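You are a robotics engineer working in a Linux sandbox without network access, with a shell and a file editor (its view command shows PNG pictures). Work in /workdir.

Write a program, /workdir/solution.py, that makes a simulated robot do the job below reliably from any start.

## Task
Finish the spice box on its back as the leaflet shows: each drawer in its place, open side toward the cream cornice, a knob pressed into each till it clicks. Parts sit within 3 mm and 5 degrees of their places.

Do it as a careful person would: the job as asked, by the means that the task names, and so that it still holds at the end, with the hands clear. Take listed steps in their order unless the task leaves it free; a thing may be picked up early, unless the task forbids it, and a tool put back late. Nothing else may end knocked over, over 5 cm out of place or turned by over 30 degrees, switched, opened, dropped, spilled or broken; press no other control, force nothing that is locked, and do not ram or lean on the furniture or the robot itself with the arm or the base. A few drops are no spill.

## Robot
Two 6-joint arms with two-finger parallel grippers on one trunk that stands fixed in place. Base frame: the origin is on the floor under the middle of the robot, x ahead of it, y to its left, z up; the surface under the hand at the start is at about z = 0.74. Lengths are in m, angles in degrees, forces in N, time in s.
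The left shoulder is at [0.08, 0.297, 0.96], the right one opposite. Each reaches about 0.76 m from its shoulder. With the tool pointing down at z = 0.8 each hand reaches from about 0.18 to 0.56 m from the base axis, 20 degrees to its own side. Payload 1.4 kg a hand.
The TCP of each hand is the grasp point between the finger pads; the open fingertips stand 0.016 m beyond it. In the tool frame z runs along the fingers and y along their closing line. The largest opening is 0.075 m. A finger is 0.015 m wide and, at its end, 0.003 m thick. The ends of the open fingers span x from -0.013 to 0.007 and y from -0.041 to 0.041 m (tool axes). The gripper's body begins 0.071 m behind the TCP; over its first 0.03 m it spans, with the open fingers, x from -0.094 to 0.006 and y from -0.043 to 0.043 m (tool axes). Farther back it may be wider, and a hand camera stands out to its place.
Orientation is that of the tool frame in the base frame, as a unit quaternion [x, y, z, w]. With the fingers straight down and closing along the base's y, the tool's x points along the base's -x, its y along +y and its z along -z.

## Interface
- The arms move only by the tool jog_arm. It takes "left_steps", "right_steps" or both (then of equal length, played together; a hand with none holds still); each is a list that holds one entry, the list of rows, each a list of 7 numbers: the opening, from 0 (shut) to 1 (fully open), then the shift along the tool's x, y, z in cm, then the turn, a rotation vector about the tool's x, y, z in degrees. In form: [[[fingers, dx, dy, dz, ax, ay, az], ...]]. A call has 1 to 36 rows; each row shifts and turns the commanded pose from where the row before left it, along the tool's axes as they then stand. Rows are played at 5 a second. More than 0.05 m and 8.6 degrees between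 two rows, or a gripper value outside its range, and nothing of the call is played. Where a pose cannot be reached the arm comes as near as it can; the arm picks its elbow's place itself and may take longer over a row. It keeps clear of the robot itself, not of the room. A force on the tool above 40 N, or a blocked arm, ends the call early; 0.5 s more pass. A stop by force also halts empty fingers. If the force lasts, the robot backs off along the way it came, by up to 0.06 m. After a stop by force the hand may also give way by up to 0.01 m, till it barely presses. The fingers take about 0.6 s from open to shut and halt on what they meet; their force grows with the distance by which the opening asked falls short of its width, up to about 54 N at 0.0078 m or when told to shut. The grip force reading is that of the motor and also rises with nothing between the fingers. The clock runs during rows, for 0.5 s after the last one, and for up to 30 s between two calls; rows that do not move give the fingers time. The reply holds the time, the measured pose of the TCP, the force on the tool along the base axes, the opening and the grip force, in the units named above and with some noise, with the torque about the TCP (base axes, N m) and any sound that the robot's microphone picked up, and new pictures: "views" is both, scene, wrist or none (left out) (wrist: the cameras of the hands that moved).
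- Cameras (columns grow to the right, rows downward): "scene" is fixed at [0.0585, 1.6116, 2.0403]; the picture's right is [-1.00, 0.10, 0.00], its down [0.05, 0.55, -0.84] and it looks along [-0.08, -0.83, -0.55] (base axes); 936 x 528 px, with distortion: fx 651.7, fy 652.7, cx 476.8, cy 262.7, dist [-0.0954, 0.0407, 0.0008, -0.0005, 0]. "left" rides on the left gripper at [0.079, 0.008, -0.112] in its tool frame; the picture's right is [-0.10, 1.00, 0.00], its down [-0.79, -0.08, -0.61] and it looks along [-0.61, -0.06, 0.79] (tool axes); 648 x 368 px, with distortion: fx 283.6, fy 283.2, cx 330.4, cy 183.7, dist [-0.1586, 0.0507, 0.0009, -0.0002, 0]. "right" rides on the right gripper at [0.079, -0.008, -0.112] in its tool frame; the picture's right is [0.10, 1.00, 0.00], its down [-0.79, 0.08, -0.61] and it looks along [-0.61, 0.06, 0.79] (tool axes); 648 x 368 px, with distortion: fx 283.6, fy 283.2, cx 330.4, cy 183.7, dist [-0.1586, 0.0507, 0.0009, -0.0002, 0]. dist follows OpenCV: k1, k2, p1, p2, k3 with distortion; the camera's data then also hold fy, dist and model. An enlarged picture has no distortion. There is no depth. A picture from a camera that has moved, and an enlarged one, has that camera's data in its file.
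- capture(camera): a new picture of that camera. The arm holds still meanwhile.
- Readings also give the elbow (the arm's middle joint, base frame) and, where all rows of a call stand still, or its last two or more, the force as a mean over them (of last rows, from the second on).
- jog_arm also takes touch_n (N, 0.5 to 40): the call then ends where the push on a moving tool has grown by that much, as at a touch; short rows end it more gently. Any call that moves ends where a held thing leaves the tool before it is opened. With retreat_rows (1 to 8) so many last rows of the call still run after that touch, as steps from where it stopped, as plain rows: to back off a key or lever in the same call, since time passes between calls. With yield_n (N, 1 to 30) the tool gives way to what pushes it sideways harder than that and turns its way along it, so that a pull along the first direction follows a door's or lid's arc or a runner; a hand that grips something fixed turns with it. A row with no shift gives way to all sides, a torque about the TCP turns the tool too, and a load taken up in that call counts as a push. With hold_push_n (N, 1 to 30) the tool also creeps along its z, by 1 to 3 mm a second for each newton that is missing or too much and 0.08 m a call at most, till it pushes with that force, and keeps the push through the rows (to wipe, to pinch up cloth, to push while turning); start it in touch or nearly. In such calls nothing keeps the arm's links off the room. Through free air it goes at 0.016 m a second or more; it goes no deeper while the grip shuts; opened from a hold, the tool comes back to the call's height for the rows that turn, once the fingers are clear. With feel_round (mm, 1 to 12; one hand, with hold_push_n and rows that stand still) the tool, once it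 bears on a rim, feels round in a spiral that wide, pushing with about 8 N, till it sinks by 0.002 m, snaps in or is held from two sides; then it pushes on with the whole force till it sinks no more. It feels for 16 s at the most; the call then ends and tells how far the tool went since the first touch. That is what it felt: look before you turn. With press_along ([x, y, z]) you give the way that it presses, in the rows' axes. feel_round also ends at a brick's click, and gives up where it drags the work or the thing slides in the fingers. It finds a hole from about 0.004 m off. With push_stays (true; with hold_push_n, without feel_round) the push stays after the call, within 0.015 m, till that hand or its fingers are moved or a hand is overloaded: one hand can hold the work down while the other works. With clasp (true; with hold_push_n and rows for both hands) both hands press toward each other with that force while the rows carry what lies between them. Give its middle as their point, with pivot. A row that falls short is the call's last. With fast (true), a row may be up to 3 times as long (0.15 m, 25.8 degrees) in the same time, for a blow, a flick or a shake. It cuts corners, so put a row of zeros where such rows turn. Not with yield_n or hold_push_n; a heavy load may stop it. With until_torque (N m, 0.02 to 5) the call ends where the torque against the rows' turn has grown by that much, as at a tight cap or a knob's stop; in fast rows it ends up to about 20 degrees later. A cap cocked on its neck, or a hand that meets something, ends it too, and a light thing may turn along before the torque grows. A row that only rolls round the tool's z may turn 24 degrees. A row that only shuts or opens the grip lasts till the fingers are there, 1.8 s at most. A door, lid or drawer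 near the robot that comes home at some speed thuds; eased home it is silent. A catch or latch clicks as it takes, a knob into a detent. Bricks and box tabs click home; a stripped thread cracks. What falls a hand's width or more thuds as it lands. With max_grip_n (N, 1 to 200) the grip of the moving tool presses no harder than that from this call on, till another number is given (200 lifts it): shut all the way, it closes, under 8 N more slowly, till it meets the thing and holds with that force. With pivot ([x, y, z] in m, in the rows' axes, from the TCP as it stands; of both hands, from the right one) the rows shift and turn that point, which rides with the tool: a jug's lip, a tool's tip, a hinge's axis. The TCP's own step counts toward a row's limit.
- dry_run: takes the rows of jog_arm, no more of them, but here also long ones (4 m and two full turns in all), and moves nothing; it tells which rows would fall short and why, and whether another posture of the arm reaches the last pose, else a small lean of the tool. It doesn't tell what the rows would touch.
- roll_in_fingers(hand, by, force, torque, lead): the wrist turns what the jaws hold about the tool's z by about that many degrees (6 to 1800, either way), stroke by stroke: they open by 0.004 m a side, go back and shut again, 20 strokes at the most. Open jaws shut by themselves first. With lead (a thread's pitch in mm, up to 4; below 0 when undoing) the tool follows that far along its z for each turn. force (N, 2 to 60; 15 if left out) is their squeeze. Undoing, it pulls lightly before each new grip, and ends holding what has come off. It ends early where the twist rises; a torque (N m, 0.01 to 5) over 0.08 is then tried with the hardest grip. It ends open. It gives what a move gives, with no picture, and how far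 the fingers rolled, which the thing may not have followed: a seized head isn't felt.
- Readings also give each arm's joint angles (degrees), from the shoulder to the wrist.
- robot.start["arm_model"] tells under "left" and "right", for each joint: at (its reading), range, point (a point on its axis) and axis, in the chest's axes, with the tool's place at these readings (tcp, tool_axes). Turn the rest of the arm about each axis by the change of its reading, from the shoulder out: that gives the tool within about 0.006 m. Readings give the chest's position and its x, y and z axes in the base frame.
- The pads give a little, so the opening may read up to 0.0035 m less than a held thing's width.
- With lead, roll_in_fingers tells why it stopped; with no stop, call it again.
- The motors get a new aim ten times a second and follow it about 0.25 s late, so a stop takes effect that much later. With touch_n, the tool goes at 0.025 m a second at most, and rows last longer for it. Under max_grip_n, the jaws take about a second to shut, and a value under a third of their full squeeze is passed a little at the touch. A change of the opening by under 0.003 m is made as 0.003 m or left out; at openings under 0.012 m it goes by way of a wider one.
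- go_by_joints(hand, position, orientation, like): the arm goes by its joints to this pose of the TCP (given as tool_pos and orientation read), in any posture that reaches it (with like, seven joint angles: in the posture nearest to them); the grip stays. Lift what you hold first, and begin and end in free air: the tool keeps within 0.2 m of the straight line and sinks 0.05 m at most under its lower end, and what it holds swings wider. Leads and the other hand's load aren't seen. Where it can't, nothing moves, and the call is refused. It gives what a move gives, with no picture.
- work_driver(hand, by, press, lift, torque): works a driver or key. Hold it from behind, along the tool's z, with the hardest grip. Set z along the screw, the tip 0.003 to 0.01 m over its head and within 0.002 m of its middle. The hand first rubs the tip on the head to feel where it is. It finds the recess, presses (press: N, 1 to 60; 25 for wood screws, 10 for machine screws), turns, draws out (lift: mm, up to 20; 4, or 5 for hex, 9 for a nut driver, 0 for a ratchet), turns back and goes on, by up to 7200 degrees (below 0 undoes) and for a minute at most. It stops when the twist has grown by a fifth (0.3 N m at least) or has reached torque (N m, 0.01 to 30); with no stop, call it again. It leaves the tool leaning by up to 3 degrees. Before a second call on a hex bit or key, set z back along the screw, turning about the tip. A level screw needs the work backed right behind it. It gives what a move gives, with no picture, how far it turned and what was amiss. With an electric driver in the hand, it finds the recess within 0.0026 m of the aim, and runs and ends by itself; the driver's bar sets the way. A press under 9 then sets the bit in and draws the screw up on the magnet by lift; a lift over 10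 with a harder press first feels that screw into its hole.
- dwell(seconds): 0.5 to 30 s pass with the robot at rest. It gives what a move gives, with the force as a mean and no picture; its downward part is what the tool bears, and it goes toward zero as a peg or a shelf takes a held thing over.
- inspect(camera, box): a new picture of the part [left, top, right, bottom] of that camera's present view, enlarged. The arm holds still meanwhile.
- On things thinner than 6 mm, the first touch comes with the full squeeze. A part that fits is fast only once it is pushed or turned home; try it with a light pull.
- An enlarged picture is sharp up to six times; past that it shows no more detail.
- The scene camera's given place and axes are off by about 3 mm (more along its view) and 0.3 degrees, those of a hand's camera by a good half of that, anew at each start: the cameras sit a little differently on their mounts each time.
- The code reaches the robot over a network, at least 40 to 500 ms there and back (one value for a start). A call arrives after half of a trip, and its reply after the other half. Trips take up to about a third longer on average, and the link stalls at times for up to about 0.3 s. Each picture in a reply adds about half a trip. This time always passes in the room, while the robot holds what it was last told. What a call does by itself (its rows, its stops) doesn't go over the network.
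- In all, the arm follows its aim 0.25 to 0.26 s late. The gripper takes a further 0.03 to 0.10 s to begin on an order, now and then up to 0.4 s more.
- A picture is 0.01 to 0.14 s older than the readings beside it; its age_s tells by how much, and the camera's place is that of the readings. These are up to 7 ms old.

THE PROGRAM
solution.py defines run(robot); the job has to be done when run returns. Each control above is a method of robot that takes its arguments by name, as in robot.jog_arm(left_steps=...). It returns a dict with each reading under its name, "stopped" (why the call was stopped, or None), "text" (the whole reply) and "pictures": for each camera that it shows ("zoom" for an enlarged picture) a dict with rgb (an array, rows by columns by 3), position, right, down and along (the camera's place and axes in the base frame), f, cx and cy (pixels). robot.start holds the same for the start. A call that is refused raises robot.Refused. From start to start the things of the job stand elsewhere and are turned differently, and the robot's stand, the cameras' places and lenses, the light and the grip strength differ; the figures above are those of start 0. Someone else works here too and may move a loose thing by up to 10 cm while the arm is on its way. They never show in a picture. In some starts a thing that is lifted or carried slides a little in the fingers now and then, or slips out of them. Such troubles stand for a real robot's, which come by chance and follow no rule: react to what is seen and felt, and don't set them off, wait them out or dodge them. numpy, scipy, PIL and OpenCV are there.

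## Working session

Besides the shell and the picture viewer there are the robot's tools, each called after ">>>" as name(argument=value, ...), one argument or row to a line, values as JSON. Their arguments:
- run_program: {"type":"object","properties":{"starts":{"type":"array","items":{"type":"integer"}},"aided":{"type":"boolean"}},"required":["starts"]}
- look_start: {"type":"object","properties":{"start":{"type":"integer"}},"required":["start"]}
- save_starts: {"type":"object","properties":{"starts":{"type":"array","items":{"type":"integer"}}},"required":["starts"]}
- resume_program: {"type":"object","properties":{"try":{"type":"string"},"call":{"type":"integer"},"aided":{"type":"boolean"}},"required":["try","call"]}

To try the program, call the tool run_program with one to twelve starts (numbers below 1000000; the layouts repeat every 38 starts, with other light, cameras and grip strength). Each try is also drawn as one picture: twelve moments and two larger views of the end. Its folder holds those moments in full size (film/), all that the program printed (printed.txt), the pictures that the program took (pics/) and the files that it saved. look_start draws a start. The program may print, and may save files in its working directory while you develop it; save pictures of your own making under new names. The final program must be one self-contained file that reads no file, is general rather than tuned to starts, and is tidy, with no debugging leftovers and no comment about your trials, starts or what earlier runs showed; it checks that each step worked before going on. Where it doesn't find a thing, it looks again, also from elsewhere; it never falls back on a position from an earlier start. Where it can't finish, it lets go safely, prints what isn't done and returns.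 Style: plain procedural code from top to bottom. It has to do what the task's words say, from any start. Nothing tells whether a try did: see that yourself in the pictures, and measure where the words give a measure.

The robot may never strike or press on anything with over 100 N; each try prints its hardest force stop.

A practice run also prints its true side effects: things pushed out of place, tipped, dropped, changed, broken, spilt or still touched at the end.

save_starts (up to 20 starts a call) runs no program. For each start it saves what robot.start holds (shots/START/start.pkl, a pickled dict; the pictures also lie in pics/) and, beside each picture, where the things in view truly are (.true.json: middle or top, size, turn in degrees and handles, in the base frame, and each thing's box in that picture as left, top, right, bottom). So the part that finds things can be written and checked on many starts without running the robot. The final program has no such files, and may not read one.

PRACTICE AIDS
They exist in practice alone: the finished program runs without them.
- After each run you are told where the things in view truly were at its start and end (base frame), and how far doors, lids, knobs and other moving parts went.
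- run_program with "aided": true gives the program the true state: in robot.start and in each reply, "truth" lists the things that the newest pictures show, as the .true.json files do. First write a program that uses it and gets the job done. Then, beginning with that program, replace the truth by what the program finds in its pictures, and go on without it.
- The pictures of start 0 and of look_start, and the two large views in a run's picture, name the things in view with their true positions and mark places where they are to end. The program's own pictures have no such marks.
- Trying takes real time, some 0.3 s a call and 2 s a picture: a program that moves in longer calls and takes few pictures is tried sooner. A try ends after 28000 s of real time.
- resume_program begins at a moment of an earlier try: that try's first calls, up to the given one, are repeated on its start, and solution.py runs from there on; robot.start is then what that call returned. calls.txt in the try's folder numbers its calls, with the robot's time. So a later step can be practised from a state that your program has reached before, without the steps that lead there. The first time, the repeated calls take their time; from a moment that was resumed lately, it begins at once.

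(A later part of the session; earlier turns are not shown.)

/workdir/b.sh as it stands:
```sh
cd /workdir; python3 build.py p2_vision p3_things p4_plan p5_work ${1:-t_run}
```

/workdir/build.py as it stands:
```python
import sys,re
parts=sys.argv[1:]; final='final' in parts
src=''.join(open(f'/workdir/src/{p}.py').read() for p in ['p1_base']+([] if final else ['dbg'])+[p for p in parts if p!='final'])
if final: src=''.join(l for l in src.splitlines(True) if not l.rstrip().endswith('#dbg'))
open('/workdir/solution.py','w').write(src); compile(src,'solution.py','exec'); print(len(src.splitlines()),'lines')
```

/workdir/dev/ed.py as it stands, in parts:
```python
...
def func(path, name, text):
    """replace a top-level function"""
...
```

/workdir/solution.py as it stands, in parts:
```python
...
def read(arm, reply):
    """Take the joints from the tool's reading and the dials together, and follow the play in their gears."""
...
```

```bash
cd /workdir; sed -n 1,370p src/p5_work.py
```

```text
# ---------------------------------------------------------------- looking for things

def table_points(centre=None, radius=1.0):
    """Points over the table and the box at which a loose thing may lie."""
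    points = lattice((*AREA[0] + 0.02, BOARD + 0.01), (*AREA[1] - 0.03, BOARD + 0.01), 0.02)
    points = points[(abs(points[:, 0] - 0.01) > 0.1) | (abs(points[:, 1]) > 0.135)]
    points = np.vstack([points, lattice((-0.05, -0.1, 0.01), (0.05, 0.1, 0.01), 0.02)])
    return points if centre is None else points[length(points[:, :2] - centre[:2]) < radius]


def look_over(job, points):
    """Fresh pictures of some points, from both arms as need be."""
    job.shots, wanted = [], np.full(len(points), 2)
    arms = sorted(job.arms, key=lambda arm: length(points.mean(0) - arm.root[:3, 3]))
    for arm in arms:
        mine = (arm is arms[1]) | (length(points - arm.root[:3, 3]) < length(points - arms[1].root[:3, 3]) + 0.1)
        if (wanted[mine] > 0).mean() > 0.05 if mine.any() else False:
            use(job, arm)
            wanted[mine] = survey(job, arm, points[mine], wanted[mine])
    return job.shots


def lose(job, thing):
    log("  LOST", thing.name)  #dbg
    if thing.pose is not None:
        thing.last_seen, thing.pose = middle(thing), None
    map_room(job)


def bounds(points, margin):
    return corners(grown(np.array([points.min(0), points.max(0)]), margin))


def surroundings(thing, margin):
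    return bounds(carried(thing.pose, np.vstack(thing.shape.solids)), margin)


def fit_near(shape, frame, shot, resting=True):
    """The better of a shape's fits in one picture: from a pose, and from where the edges draw that pose."""
    key = keyed(frame[:3, 3], [shot])[0] if shape is KNOB and resting else shot
    matches = []
    for start in (frame, slid(shape, frame, key, 9 * MM, resting)):
        if shape is KNOB:
            matches.append(fit_knob(start, [shot], [key], 6, (3, 3, 1.5) if resting else 2))
        elif resting:
            start = fit(shape.front, start, [shot], flat_on(start, 5, 4), (12, 8, 6)).pose
            matches.append(fit(shape.outline, start, [shot], loose(1.5, 2), (5, 4, 3, 2, 2)))
        else:
            start = fit(shape.front, start, [shot], loose(5, 4), (12, 8)).pose
            matches.append(fit_drawer(shape, start, [shot], 3, 2))
    return matches[int(matches[1].share > matches[0].share + 0.05)]


def see_again(job, arm, thing, margin=10 * MM):
    """Measure a loose thing in an enlarged picture. Gives the picture, or None if the thing is not there."""
    shot = photograph(job, arm, surroundings(thing, margin))
    eye = shot.pose[:3, 3]
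    for other in job.drawers:
        if other.pose is not None and not other.done and length(middle(other) - eye) < length(middle(thing) - eye):
            paint(shot.free, shot, carried(other.pose, other.shape.solids[0]), 0)
    match = fit_near(thing.shape, thing.pose, shot)
    if thing.shape is KNOB and match.share < 0.7:
        match = max(match, knob_at(job, thing.pose[:3, 3], [shot], margin + 6 * MM), key=lambda match: match.share)
    log("  see", thing.name, f"zoom {shot.zoom:.1f} hits {match.hits} share {match.share:.2f}", untwist(inverse(thing.pose) @ match.pose) / np.r_[[DEG] * 3, [MM] * 3], match.pose[:3, 3] / MM)  #dbg
    if match.share < (0.58 if thing.shape is KNOB else 0.45) or match.hits < 25:
        lose(job, thing)
        return None
    thing.pose = match.pose
    return shot


def look_closer(job, thing, margin):
    """Measure a loose thing from a place that shows it whole. Tells whether it is there."""
    points, options = surroundings(thing, 3 * MM), []
    points = points[points[:, 2] > middle(thing)[2]]
    for arm in job.arms:
        postures = viewpoints(job, arm, middle(thing), 0.16, 0.34)
        eyes = camera_at(arm, postures)[:, None, :3, 3]
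        shown = (sighted_from(arm, postures, points) & unblocked(job, points, eyes, thing)).mean(1)
        gain = 3 * shown + unit(eyes[:, 0] - middle(thing))[:, 2] - 2 * length(eyes[:, 0] - middle(thing))
        options += [(gain.max() + 0.4 * (arm is job.active), arm, postures[gain.argmax()])] if len(gain) else []
    if not options:
        lose(job, thing)
        return False
    _, arm, posture = max(options, key=lambda option: option[0])
    use(job, arm)
    travel(job, arm, posture)
    return see_again(job, arm, thing, margin) is not None


def follow_hunches(job, knob):
    """Look closer at the places where a lost knob may lie, till one of them shows it."""
    for _ in range(5):
        if knob.pose is not None or not job.hunches or overdue(job):
            break
        knob.pose = job.hunches.pop(0)
        map_room(job)
        if not (is_new(job, knob.pose, knob) and look_closer(job, knob, 14 * MM) and is_new(job, knob.pose, knob)):
            knob.pose = None


def search(job, thing):
    """Look for a lost thing around where it was, then all over the table. Tells whether it is found."""
    near = np.zeros((0, 3)) if thing.last_seen is None else table_points(thing.last_seen, 0.15)
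    job.knobs.sort(key=lambda knob: knob is not thing)
    for points in (near, table_points()):
        if len(points) and thing.pose is None and not overdue(job):
            job.surveyed = False
            map_room(job)
            shots = look_over(job, points)
            job.surveyed = True
            if shots:
                (find_knobs if thing.shape is KNOB else find_drawers)(job, shots)
        if thing.shape is KNOB:
            follow_hunches(job, thing)
    thing.last_seen = None
    map_room(job)
    return thing.pose is not None


def study_sides(job, drawer):
    """Look at a drawer from more sides till it is plain which one is open."""
    for _ in range(5):
        if side_known(drawer):
            return True
        grids, options = side_points(drawer)[:, ::12, ::9].reshape(len(drawer.votes), -1, 3), []
        normals = (drawer.pose @ drawer.shape.sides)[:, :3, 0]
        for arm in job.arms:
            postures = viewpoints(job, arm, middle(drawer), 0.15, 0.33, 20 * MM)
            cameras = camera_at(arm, postures)
            eyes, gain = cameras[:, None, :3, 3], 0
            for grid, normal, vote in zip(grids, normals, drawer.votes):
                shown = in_view(arm.lens, pixels(arm.lens, carried(inverse(cameras), grid)))
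                facing = np.clip(unit(eyes[:, 0] - grid.mean(0)) @ normal / 0.55, 0, 1)
                gain = gain + (shown & unblocked(job, grid, eyes, drawer)).all(1) * facing ** 2 * min(np.exp(vote), 1)
            gain = gain * job.random.uniform(0.85, 1, len(gain)) * (1 if arm is job.active else 0.7)
            options += [(gain.max(), arm, postures[gain.argmax()])] if len(gain) else []
        if not options:
            break
        _, arm, posture = max(options, key=lambda option: option[0])
        use(job, arm)
        travel(job, arm, posture)
        shot = see_again(job, arm, drawer)
        if shot is None:
            return False
        judge_sides(job, drawer, [shot])
        log("  sides", drawer.name, drawer.votes)  #dbg
    return drawer.votes[0] - drawer.votes[1:].max() > 0.5


# ---------------------------------------------------------------- taking and setting down

def over(job, arm, tool, least, room=12 * MM):
    """A posture above a pose, high enough for the hand and its load to travel to."""
    tips, rest = moving_parts(arm)
    joints, slack = joints_for(arm, raised(arm, tool, least + np.arange(0, 90, 8) * MM, tips))
    joints = joints[:max(np.cumprod(slack > 0.5 * DEG).sum(), 1)]
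    return joints[np.minimum(free_room(job, arm, joints, np.vstack([tips, rest])), room).argmax()]


def glide(job, arm, goal, pace=0.25, push=None):
    """Move the tool along a straight line."""
    start = tool_now(arm)
    motion = untwist(inverse(start) @ goal)
    shares = np.linspace(0, 1, int(length(motion[3:]) / (20 * MM)) + 2)[1:]
    return follow(job, arm, joints_for(arm, start @ twist(shares[:, None] * motion))[0], pace, push)


def rise(job, arm, least):
    """Lift the hand into free air, out from beneath the beam first."""
    start = tool_now(arm)
    above, top = raised(arm, start, 22 * MM, moving_parts(arm)[0]), tool_at(arm, over(job, arm, start, least))
    if length((above - start)[:2, 3]) > 2 * MM:
        glide(job, arm, above)
    glide(job, arm, top)


def set_fingers(job, arm, opening):
    play(job, arm, arm.joints, grip=opening / FULL_OPENING, still=3)


def holds(arm, grasp):
    return -5 * MM < arm.opening - grasp.width < (3 * MM if grasp.square else 13 * MM)


def take(job, arm, thing, grasp):
    """Pick a thing up. Gives the hold: the thing, the grasp and the thing's seat in the tool's frame; or None."""
    arm.grip = 1.0
    travel(job, arm, over(job, arm, thing.pose @ grasp.pose, 35 * MM))
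    planned = thing.pose
    if see_again(job, arm, thing) is None:
        return None
    if thing.shape is KNOB:
        thing.pose = spun_like(thing.pose, planned)
    change = untwist(inverse(planned) @ thing.pose)
    if length(change[3:]) > 5 * MM or length(change[:3]) > 8 * DEG:
        return None
    tool = thing.pose @ grasp.pose
    set_fingers(job, arm, grasp.opening)
    above = raised(arm, tool, 22 * MM, hand_points(grasp.opening)[0])
    arrived = (glide(job, arm, above) and settle(job, arm, above, PAD, 2 * MM, 2 * DEG, tries=4) < 4
               and glide(job, arm, shift(MM * UP) @ tool, 0.15)
               and settle(job, arm, tool, PAD, MM, 1.5 * DEG, tries=6) < 3)
    if arrived:
        set_fingers(job, arm, 0)
    log("  take", arrived, arm.opening / MM, untwist(inverse(tool) @ tool_now(arm)) / np.r_[[DEG] * 3, [MM] * 3])  #dbg
    if not arrived or not holds(arm, grasp):
        thing.failed.append((arm, tool))
        set_fingers(job, arm, grasp.opening)
        rise(job, arm, 35 * MM)
        return None
    seat = inverse(tool_now(arm)) @ thing.pose
    seat[1, 3] *= not grasp.square
    arm.halted, arm.load, thing.pose = middle(thing), carried(seat, thing.shape.skin), None
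    map_room(job)
    rise(job, arm, 35 * MM)
    return SimpleNamespace(thing=thing, grasp=grasp, seat=seat)


def spun_like(frame, other):
    """A knob's frame, spun about its axis to agree with another frame."""
    relative = inverse(frame) @ other
    return frame @ turn("z", np.arctan2(relative[1, 0] - relative[0, 1], relative[0, 0] + relative[1, 1]))


def let_go(job, arm, opening):
    set_fingers(job, arm, opening)
    arm.load = np.zeros((0, 3))


def see_held(job, arm, hold, also=()):
    """Measure anew how a thing sits in the fingers. Gives the picture, or None where that does not tell."""
    shape = hold.thing.shape
    points = carried(tool_now(arm) @ hold.seat, np.vstack(shape.solids))
    shot = photograph(job, arm, np.vstack([bounds(points, 6 * MM), *also]))
    matches = []
    for pivot in (0, 8, -8, 18, -18, 32, -32):
        start = shot.tool @ shift(PAD) @ turn("y", pivot * DEG) @ shift(-PAD) @ hold.seat
        match = fit_near(shape, start, shot, False)
        askew = untwist(inverse(shot.tool) @ match.pose @ inverse(hold.seat))
        matches.append((match.share - length(askew[[0, 2]]) * (shape is not KNOB) - 0.1 * abs(askew[1]), match))
        if matches[-1][0] > 0.68:
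            break
    merit, match = max(matches, key=lambda match: match[0])
    log("  held", hold.thing.name, f"zoom {shot.zoom:.1f} hits {match.hits} share {match.share:.2f} of {len(matches)}", untwist(inverse(shot.tool @ hold.seat) @ match.pose) / np.r_[[DEG] * 3, [MM] * 3])  #dbg
    if merit < 0.45 or match.hits < 20:
        return None
    seat = inverse(shot.tool) @ match.pose
    hold.seat = spun_like(seat, hold.seat) if shape is KNOB else seat
    arm.load = carried(hold.seat, shape.skin)
    return shot


def set_down(job, arm, hold, target):
    """Stand or lay a held thing on the board. Where it meets something on the way, that spot is shunned."""
    thing, grasp = hold.thing, hold.grasp
    travel(job, arm, over(job, arm, target @ inverse(hold.seat), 25 * MM))
    if holds(arm, grasp) and (grasp.square or thing.shape is not KNOB):
        see_held(job, arm, hold)
    if not holds(arm, grasp):
        return False
    tool, centre = target @ inverse(hold.seat), hold.seat[:3, 3]
    tool = shift((BOARD - carried(tool, arm.load)[:, 2].min()) * UP) @ tool
    glide(job, arm, shift(5 * MM * UP) @ tool)
    for tries in (0, 3):
        settle(job, arm, shift(4 * MM * UP) @ tool, centre, 2.5 * MM, 1.5 * DEG, tries=tries)
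        if carried(tool_now(arm), centre)[2] - carried(tool, centre)[2] > (13 - tries) * MM:
            job.hunches.insert(0, lying_knob(job, carried(target, thing.shape.middle), 0))
            return False
    dip(job, arm, centre, carried(tool, centre)[2] - MM)
    if not holds(arm, grasp):
        return False
    place = carried(tool_now(arm) @ hold.seat, thing.shape.middle) - carried(target, thing.shape.middle)
    thing.pose = shift(place * (1, 1, 0)) @ target
    let_go(job, arm, grasp.opening)
    map_room(job)
    rise(job, arm, 35 * MM)
    set_fingers(job, arm, FULL_OPENING)
    see_again(job, arm, thing, 20 * MM)
    return True


def put_away(job, arm, hold):
    """Empty the hand after a mishap: set down what it still holds, or note where it lost it."""
    for _ in range(3):
        rise(job, arm, 25 * MM)
        if arm.opening < 4 * MM:
            break
        hold.grasp = SimpleNamespace(**{**vars(hold.grasp), "width": arm.opening})
        places, costs = resting_places(job, hold.thing.shape, tool_now(arm) @ hold.seat)
        tools = places @ inverse(hold.seat)
        costs += np.minimum(strain(job, arm, tools, hold.grasp.opening, 40 * MM),
                            10 - 10 * np.minimum(joints_for(arm, tools)[1], 0.1))
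        if set_down(job, arm, hold, places[costs.argmin()]):
            return
    let_go(job, arm, FULL_OPENING)
    hold.thing.last_seen = arm.halted
    rise(job, arm, 70 * MM)


def nudge(job, thing):
    """Push a thing that no grasp can take. Tells whether a way to do so was found."""
    if not look_closer(job, thing, 14 * MM):
        return True
    push = plan_nudge(job, thing)
    if push is None:
        return False
    arm, (start, end) = push
    log("NUDGE", thing.name, arm.name, carried(start, FINGERTIP) / MM, carried(end, FINGERTIP) / MM, start[:3, 2])  #dbg
    use(job, arm)
    set_fingers(job, arm, 0)
    travel(job, arm, over(job, arm, start, 25 * MM))
    glide(job, arm, shift(2 * MM * UP) @ start)
    if settle(job, arm, start, FINGERTIP, 2 * MM, 3 * DEG, tries=4) < 2:
        glide(job, arm, end, 0.15)
        thing.pose = shift(0.8 * (end - start)[:3, 3]) @ thing.pose
    rise(job, arm, 35 * MM)
    set_fingers(job, arm, FULL_OPENING)
    map_room(job)
    look_closer(job, thing, 25 * MM)
    return True


def shoulder_step(arm, joints, tip, height):
    """The posture in which the shoulder alone has brought a point of the tool to a height."""
    step = np.eye(6)[1]
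    now, then = carried(tool_at(arm, np.array([joints, joints + step * DEG])), tip)[:, 2]
    return joints + step * DEG * (height - now) / (then - now)


def dip(job, arm, tip, height):
    """Lower a point of the tool by the shoulder alone, whose arc no other joint's sticking can bend."""
    aim = arm.aim.copy()
    aim[1] = shoulder_step(arm, arm.joints, tip, height)[1] + trail(arm, arm.joints, 1)[1]
    return play(job, arm, aim, pace=0.08)


def poise(job, arm, entry, tip, gap, within, lean, tries):
    """Settle a little above a pose, on the shoulder's arc through it."""
    above = tool_at(arm, shoulder_step(arm, joints_for(arm, entry)[0], tip, carried(entry, tip)[2] + gap))
    if (length(carried(above, tip) - carried(tool_now(arm), tip)) > 7 * MM
            or length(untwist(inverse(above) @ tool_now(arm))[:3]) > 2 * lean):
        glide(job, arm, shift(2 * MM * UP) @ above)
    return settle(job, arm, entry, tip, within, lean, gap, tries)


# ---------------------------------------------------------------- the drawers

def hide_load(shot):
    for offset in np.eye(3)[:len(shot.arm.load)] * 2 * MM:
        paint(shot.free, shot, carried(shot.tool, np.vstack([shot.arm.load + offset, shot.arm.load - offset])), 0)
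    return shot


def box_seen(job, arm):
    """Look at the box past the hand's load. Gives the shift from true places to those that the arm goes by, or None."""
    shot = hide_load(photograph(job, arm))
    return camera_at(arm, shot.joints, shot.way) @ shot.seat @ inverse(shot.pose) if anchor(shot, BOX, 70) else None


def follow_box(job, arm):
    """Look at the whole box. If it has been moved, count all other places from where it lies now."""
    marks = np.c_[lattice((-0.14, -0.2), (0.14, 0.2), 0.04), np.zeros(88)]
    postures = viewpoints(job, arm, np.zeros(3), 0.27, 0.38)
    if len(postures) == 0:
        return
    merit = sighted_from(arm, postures, marks, 0.5).mean(1) - 0.1 * abs(postures - arm.joints).max(1)
    travel(job, arm, postures[merit.argmax()])
```

```bash
cd /workdir; sed -n 371,700p src/p5_work.py
```

```text
    shot = hide_load(photograph(job, arm))
    believed = shot.pose
    if find_box(shot, BOX, turn("z", np.arange(-30, 31, 6) * DEG) @ believed) is None:
        return
    change = twist(untwist(shot.pose @ inverse(believed)) * (0, 0, 1, 1, 1, 0))
    log("  BOX", untwist(change) / np.r_[[DEG] * 3, [MM] * 3])  #dbg
    if length(carried(change, marks) - marks).max() < 6 * MM:
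        return
    job.board, job.leaflet = change @ job.board, change @ job.leaflet
    job.hunches = [change @ hunch for hunch in job.hunches]
    for thing in job.drawers + job.knobs:
        if thing.pose is not None and not thing.done:
            thing.pose = change @ thing.pose
    for other in job.arms:
        other.root, other.body = change @ other.root, change @ other.body
        other.sights = [(joints, way, change @ seen, weight) for joints, way, seen, weight in other.sights]
    map_room(job)


def hover(job, arm, tool, least):
    """Go above a pose at the box and look at it. Gives the shift from true places to those that the arm goes by."""
    for again in (False, True):
        if again:
            follow_box(job, arm)
        travel(job, arm, over(job, arm, tool, least, 6 * MM))
        drift = box_seen(job, arm)
        if drift is not None:
            return drift
    return np.eye(4)


def leaning(toe, way, aside, height, tilt):
    """A drawer's pose over its cell, leaning toward a lower corner that stands aside from the cell's; mm and degrees."""
    lean = twist(np.r_[np.cross(UP, way) * tilt * DEG, 0, 0, 0])
    return shift(toe * (1, 1, 0) + (aside * way + height * UP) * MM) @ lean @ shift(-toe)


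def lower_drawer(job, arm, hold, cell, toe, way, end):
    """Push a dipped corner into the cell's, right the drawer and lower it while it follows. Gives its depth."""
    tip = carried(hold.seat, toe)
    push = bearing(arm, tip, 1.7 * way - UP)
    if carried(tool_now(arm), tip)[2] < cell[2, 3] - 2.5 * MM and play(job, arm, arm.aim + push, pace=0.1, still=2):
        for height in (-8, -18, -34, end):
            goal = cell @ leaning(toe, way, 0, height, 0)
            glide(job, arm, goal @ inverse(hold.seat), 0.12, push=push * (height > -20))
            miss = inverse(goal) @ tool_now(arm) @ hold.seat
            log("  lowered", way, height, untwist(miss)[:3] / DEG, (carried(miss, toe) - toe) / MM, arm.force)  #dbg
            if (length(carried(miss, toe) - toe) > 11 * MM or length(untwist(miss)[:3]) > 6 * DEG
                    or not holds(arm, hold.grasp)):
                break
    feet = np.c_[corners(hold.thing.shape.block[:, :2]), np.full(4, DRAWER_FOOT[2])]
    return -carried(inverse(cell) @ tool_now(arm) @ hold.seat, feet)[:, 2].max()


def insert_drawer(job, arm, hold, target):
    """Dip one corner of a held drawer into its cell, lower the drawer and let it go."""
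    drawer, grasp, tried = hold.thing, hold.grasp, np.zeros(4)
    ways = np.array([(1, 1, 0), (1, -1, 0), (-1, 1, 0), (-1, -1, 0)])
    toes = drawer.shape.block[1] * ways + DRAWER_FOOT
    for _ in range(4):
        drift = hover(job, arm, shift(-DRAWER_FOOT) @ cell_pose(drawer) @ inverse(hold.seat), 14 * MM)
        if not holds(arm, grasp):
            return False
        see_held(job, arm, hold)
        cell, hand = drift @ cell_pose(drawer), inverse(hold.seat)
        entries = cell @ np.array([leaning(toe, way, -3, 0, 6) for toe, way in zip(toes, ways)]) @ hand
        costs = strain(job, arm, entries, grasp.opening, 8 * MM) + tried + job.random.uniform(0, 0.1, 4)
        if np.isinf(costs.min()) or not -22 * MM < carried(hand, PAD)[2] < 2 * MM:
            log("  no entry", costs, carried(hand, PAD) / MM)  #dbg
            return False
        best = costs.argmin()
        tip = carried(hold.seat, toes[best])
        tried[best] += 0.5
        glide(job, arm, shift(10 * MM * UP) @ entries[best])
        poise(job, arm, entries[best], tip, 6 * MM, 1.6 * MM, 1.2 * DEG, 4)
        if not holds(arm, grasp):
            return False
        dip(job, arm, tip, cell[2, 3] - 7 * MM)
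        log("  dipped", (carried(tool_now(arm), tip) - cell[:3, 3] - toes[best] * (1, 1, 0)) / MM)  #dbg
        end = max(target[2, 3], 3 * MM - carried(hand, FINGERTIP)[2]) + DRAWER_FOOT[2]
        depth = lower_drawer(job, arm, hold, cell, toes[best], ways[best], end / MM)
        if not holds(arm, grasp):
            return False
        if depth > 9 * MM:
            let_go(job, arm, min(grasp.width + 8 * MM, FULL_OPENING))
            drawer.pose = cell_pose(drawer)
            map_room(job)
            rise(job, arm, 35 * MM)
            return True
        play(job, arm, arm.joints)
        glide(job, arm, shift(86 * MM * UP) @ cell @ hand)
    return False


def press(job, thing, top, forces):
    """Press on a point of a thing with shut fingers, harder and harder till it snaps. Tells whether a hand can."""
    tools = shift(top) @ pointing(*lattice((0, 0), (345, 32), 8).T) @ shift(-FINGERTIP)
    map_room(job, without=thing)
    costs = [strain(job, arm, shift(3 * MM * UP) @ tools, 0, 15 * MM) + 0.7 * length(tools[:, :2, 2])
             + 0.3 * (arm is not job.active) for arm in job.arms]
    map_room(job)
    choice, best = np.unravel_index(np.argmin(costs), np.shape(costs))
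    arm, tool = job.arms[choice], tools[best]
    snaps = arm.snaps
    if np.isfinite(np.min(costs)):
        use(job, arm)
        set_fingers(job, arm, 0)
        tool = hover(job, arm, tool, 15 * MM) @ tool
        poise(job, arm, tool, FINGERTIP, 7 * MM, 1.3 * MM, 3 * DEG, 4)
        dip(job, arm, FINGERTIP, carried(tool, FINGERTIP)[2] - 2 * MM)
        touch = arm.aim
        for force in forces:
            if arm.snaps > snaps or not play(job, arm, touch + bearing(arm, FINGERTIP, -force * UP), pace=0.12, still=3):
                break
            log("  press", force, (carried(tool_now(arm), FINGERTIP) - carried(tool, FINGERTIP)) / MM, arm.force)  #dbg
        play(job, arm, touch, pace=0.25)
        rise(job, arm, 30 * MM)
    return bool(np.isfinite(np.min(costs)))


def height_in_cell(job, arm, drawer):
    """How far a drawer stands out of its cell; None where the picture does not show it there."""
    set_fingers(job, arm, FULL_OPENING)
    drift = box_seen(job, arm)
    if drift is None:
        return None
    cell = drift @ cell_pose(drawer)
    shot = photograph(job, arm, carried(cell, corners(drawer.shape.plate * (1.2, 1.2, -3))))
    outline = np.vstack([dotted(rectangle(*drawer.shape.plate, 0), 3 * MM), HOLE])
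    matches = [fit(lambda eye: outline, shift(height * MM * UP) @ cell, [shot], loose(0.5, (0.5, 0.5, 2)), (4, 3, 2))
               for height in range(0, 61, 3)]
    match = max(matches, key=lambda match: match.hits - 300 * match.pose[2, 3])
    hole = fit(lambda eye: HOLE, match.pose, [shot], loose(0.1, 1), (4, 3, 2))
    unlike = length(plate_tint(drawer.shape, match.pose, [shot]) - TINTS[drawer.name])
    log("  in cell", f"share {match.share:.2f} {match.hits} hole {hole.share:.2f} unlike {unlike:.2f}", (inverse(cell) @ match.pose)[:3, 3] / MM)  #dbg
    return (inverse(cell) @ match.pose)[2, 3] if match.share > 0.5 and unlike < 0.33 else None


def seat_drawer(job, drawer):
    """See that a drawer has slid home, and push it there if it sticks."""
    for presses in range(4):
        height = height_in_cell(job, job.active, drawer)
        if height is None:
            follow_box(job, job.active)
            height = height_in_cell(job, job.active, drawer)
        if height is None:
            break
        drawer.pose = cell_pose(drawer)
        if height < (4.5 if presses else 2) * MM:
            map_room(job)
            return True
        drawer.pose = shift(height * UP) @ drawer.pose
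        press(job, drawer, drawer.pose[:3, 3] - (12 * MM, 0, 0), (5, 9))
    lose(job, drawer)
    return False


# ---------------------------------------------------------------- the knobs

def see_hole(shot, hole):
    """A drawer's hole where a picture shows it beside the held knob; else where it was thought to be."""
    rim = circle(-0.4 * MM * UP, 4.2 * MM, 24)
    match = fit(lambda eye: rim, hole, [hide_load(shot)], loose(0.1, (1.5, 1.5, 0.2)), (7, 4, 2, 2))
    log("  hole", f"{match.share:.2f} {match.hits}", (match.pose - hole)[:3, 3] / MM)  #dbg
    move = (match.pose - hole)[:3, 3] * (1, 1, 0)
    plain = shot.pose[2, 3] > 25 * MM and match.hits > 11 and match.share > 0.65 and length(move) < 3.5 * MM
    return shift(move * plain) @ hole


def insert_knob(job, arm, hold, target):
    """Set a held knob's peg into a drawer's hole and let it go. The pictures tell least along the view."""
    grasp, mouth = hold.grasp, shift(-PEG_END - KNOB_SEAT * UP - target[:3, 3] * (1, 1, 0)) @ target
    hole = centre = shift(target[:3, 3] * (1, 1, 0))
    low = 48 * MM - (mouth @ inverse(hold.seat) @ arm.mount)[2, 3]
    for along, across in ((0, 0), (1.8, 0), (-1.8, 0), (0, 0), (3.4, 0.8), (-3.4, -0.8), (0, 1.6), (0, -1.6)):
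        if across == 0 == along:
            hole = hover(job, arm, centre @ mouth @ inverse(hold.seat), max(low, 10 * MM)) @ centre
        for _ in range(2):
            if not holds(arm, grasp):
                return False
            shot = see_held(job, arm, hold, [carried(hole, HOLE[:, :3] * 2)])
            hole = hole if shot is None else see_hole(shot, hole)
            sideways = unit(tool_now(arm)[:3, 1] * (1, 1, 0))
            aim = hole[:3, 3] + (along * np.cross(UP, sideways) + across * sideways) * MM
            entry, tip = shift(aim) @ mouth @ inverse(hold.seat), carried(hold.seat, PEG_END)
            if np.isinf(strain(job, arm, entry[None], 27 * MM, 6 * MM)[0]):
                log("  no entry")  #dbg
                return False
            poise(job, arm, entry, tip, 4 * MM, 0.7 * MM, 2 * DEG, 4)
        dip(job, arm, tip, hole[2, 3] - 9 * MM)
        play(job, arm, arm.aim + bearing(arm, tip, -2.5 * UP), pace=0.15, still=2)
        depth = hole[2, 3] - carried(tool_now(arm), tip)[2]
        log("  peg", (along, across), (carried(tool_now(arm), tip) - hole[:3, 3]) / MM, arm.force)  #dbg
        play(job, arm, arm.joints, pace=0.25)
        if depth > 5.5 * MM and holds(arm, grasp):
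            let_go(job, arm, min(grasp.opening, 31 * MM))
            hold.thing.pose = target
            map_room(job)
            rise(job, arm, 25 * MM)
            return True
        glide(job, arm, shift(9 * MM * UP) @ entry)
    return False


def drawer_under(job, knob):
    """The drawer in whose hole a knob stands, if any."""
    for drawer in job.drawers:
        if drawer.done and drawer.knob is None and knob.pose[2, 2] > 0.87:
            miss = knob.pose[:3, 3] - drawer.pose[:3, 3]
            if length(miss[:2]) < 10 * MM and miss[2] < KNOB_SEAT + 10 * MM:
                return drawer
    return None


def stands_in(job, knob, drawer):
    """Whether a knob is seen in a drawer's hole: from here, from a better place, or once the box is found anew."""
    arm, seat = job.active, shift(KNOB_SEAT * UP) @ drawer.pose
    set_fingers(job, arm, FULL_OPENING)
    for look in range(0 if sighted_from(arm, arm.joints[None], seat[None, :3, 3]).all() else 1, 3):
        if look == 2:
            follow_box(job, job.active)
        knob.pose = seat
        seen = look_closer(job, knob, 10 * MM) if look else see_again(job, arm, knob) is not None
        if seen and drawer_under(job, knob) is drawer:
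            knob.pose = seat
            return True
    return False


def seat_knob(job, knob, drawer):
    """Press a knob that stands in its hole till it has snapped in, and see that it stays there."""
    for presses in range(4):
        if not stands_in(job, knob, drawer):
            break
        if sum(arm.snaps for arm in job.arms) > knob.snaps or presses == 3:
            drawer.knob = knob
        if drawer.knob is knob or not press(job, knob, knob.pose[:3, 3] + 8 * MM * UP, (16, 22, 28)):
            break
    map_room(job)
    return drawer.knob is knob


# ---------------------------------------------------------------- the job

def place(job, thing):
    """Bring one thing to its place, by as many moves as it takes."""
    is_knob = thing.shape is KNOB
    for _ in range(8):
        if overdue(job) or thing.pose is None and not search(job, thing):
            break
        thing.snaps = sum(arm.snaps for arm in job.arms)
        if is_knob and drawer_under(job, thing) is not None:
            if seat_knob(job, thing, drawer_under(job, thing)):
                return True
            continue
        if not is_knob and not study_sides(job, thing):
            continue
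        move = plan_move(job, thing)
        if move is None:
            if nudge(job, thing):
                continue
            break
        arm, grasp = move.hold
        log("MOVE", thing.name, arm.name, f"cost {move.cost:.2f}", "to", move.drawer and move.drawer.name, thing.pose[:3, 3] / MM, move.target[:3, 3] / MM, "tilt", np.arccos(-0.9999 * (thing.pose @ grasp.pose)[2, 2]) // DEG, np.arccos(-0.9999 * (move.target @ grasp.pose)[2, 2]) // DEG, grasp.square, DBG.t)  #dbg
        use(job, arm)
        hold = take(job, arm, thing, grasp)
        if hold is None:
            continue
        step = set_down if move.drawer is None else insert_knob if is_knob else insert_drawer
        if not step(job, arm, hold, move.target):
            put_away(job, arm, hold)
        elif step is insert_knob and seat_knob(job, thing, move.drawer):
            return True
        if step is insert_drawer and (thing.pose is None or over_block(middle(thing), CARCASS)):
            if seat_drawer(job, thing):
                return True
    return False


def get_ready(robot):
    """Find the box, learn both arms' errors and find the loose things. Gives None if the box is not seen."""
    def thing(name, shape):
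        return SimpleNamespace(name=name, shape=shape, pose=None, last_seen=None, done=False, knob=None, failed=[])

    job = SimpleNamespace(robot=robot, arms=[new_arm(name, robot.start) for name in SHOULDERS], shots=[],
                          drawers=[thing(name, NARROW if x > 0 else WIDE) for name, (x, _) in CELLS.items()],
                          knobs=[thing("knob", KNOB) for _ in CELLS], leaflet=shift((0.16, 0, TABLE)),
                          board=np.eye(4), surveyed=False, ready=False, hunches=[], random=np.random.default_rng(0))
    for arm in job.arms:
        arm.lens = develop(arm, robot.start["pictures"][arm.name])
        regain_aim(job, arm)
    find_trunk(job)
    job.active, points = job.arms[1], table_points()
    wanted = np.full(len(points), 2)
    for arm, other in (job.arms, job.arms[::-1]):
        use(job, arm)
        if not meet_box(job, arm):
            return None
        if not other.sights:
            other.root = arm.root @ shift(other.shoulder - arm.shoulder)
        find_trunk(job)
        study_box(job, arm, 9)
        find_trunk(job)
        shots = [shot for shot in job.shots if shot.arm is arm]
        arm.board_tint = board_tint(shots)
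        wanted -= sighted_from(arm, np.array([shot.joints for shot in shots]), points).sum(0)
        mine = (points[:, 1] * arm.shoulder[1] > 0) | bool(other.sights)
        wanted[mine] = survey(job, arm, points[mine], wanted[mine])
    find_trunk(job)
    find_leaflet(job, job.shots)
    find_drawers(job, job.shots)
    find_knobs(job, job.shots)
    job.surveyed = job.ready = True
    map_room(job)
    return job
```

```bash
cd /workdir; cat > dev/lint.py <<'E'
import ast,sys,builtins,symtable
src=open(sys.argv[1] if len(sys.argv)>1 else '/workdir/solution.py').read()
top=symtable.symtable(src,'s','exec')
glob={s.get_name() for s in top.get_symbols() if s.is_assigned() or s.is_imported() or s.is_namespace()}
used=set()
def walk(t):
    for s in t.get_symbols():
        if s.is_global() and s.is_referenced():
            used.add(s.get_name())
            if s.get_name() not in glob and not hasattr(builtins,s.get_name()): print('undefined',s.get_name(),'in',t.get_name())
        if t is not top and s.is_local() and not s.is_referenced() and s.get_name() not in('_','.0') and not any(s.get_name() in [x.get_name() for x in c.get_symbols()] for c in t.get_children()): print('unused local',s.get_name(),'in',t.get_name())
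        if t is not top and s.is_local() and s.get_name() in glob and t.get_type()=='function': print('shadow',s.get_name(),'in',t.get_name())
    for c in t.get_children(): walk(c)
walk(top)
print('unused globals',glob-used-{s.get_name() for s in top.get_symbols() if s.is_referenced()})
tree=ast.parse(src)
defs={n.name:n for n in tree.body if isinstance(n,ast.FunctionDef)}
for n in ast.walk(tree):
    if isinstance(n,ast.Call) and isinstance(n.func,ast.Name) and n.func.id in defs:
        d=defs[n.func.id].args; 
        if any(isinstance(a,ast.Starred) for a in n.args) or d.vararg: continue
        k=len(n.args)+len(n.keywords)
        if not len(d.args)-len(d.defaults)<=k<=len(d.args): print('args',n.func.id,n.lineno)
for i,l in enumerate(src.splitlines()):
    if len(l)>120 and not l.endswith('#dbg'): print('long',i+1,len(l))
E
bash b.sh p6_run; python3 dev/lint.py
```

```text
2212 lines
unused local step in lattice
shadow rise in backward
unused local back in error_slopes
unused local opening in hand_parts
unused local side in hand_parts
unused local ends in travel
unused local job in trace
unused local __init__ in Counted
unused local __getattr__ in Counted
unused local job in keep
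unused local persistent_id in Pk
unused local s in persistent_id
unused local persistent_load in Un
unused local s in persistent_load
shadow middle in photograph
unused local ring in rectangle
unused local points in best_shots
shadow place in drawer_guesses
shadow place in find_drawers
shadow place in lying_knob
shadow place in keyed
shadow place in knob_at
shadow rise in knob_at
unused local grid in odd_spots
shadow place in is_new
shadow place in find_knobs
shadow rise in find_leaflet
unused local inward in find_leaflet
unused local points in find_leaflet
unused local tool in square_grasps
shadow holds in strains
unused local spins in goals_for
shadow holds in plan_move
unused local arm in plan_move
shadow place in set_down
unused local eye in lambda
unused local eye in lambda
unused local eye in lambda
unused local thing in get_ready
unused globals {'run', 'undump'}
long 341 121
long 515 150
long 1145 121
long 1901 121
long 1981 121
```

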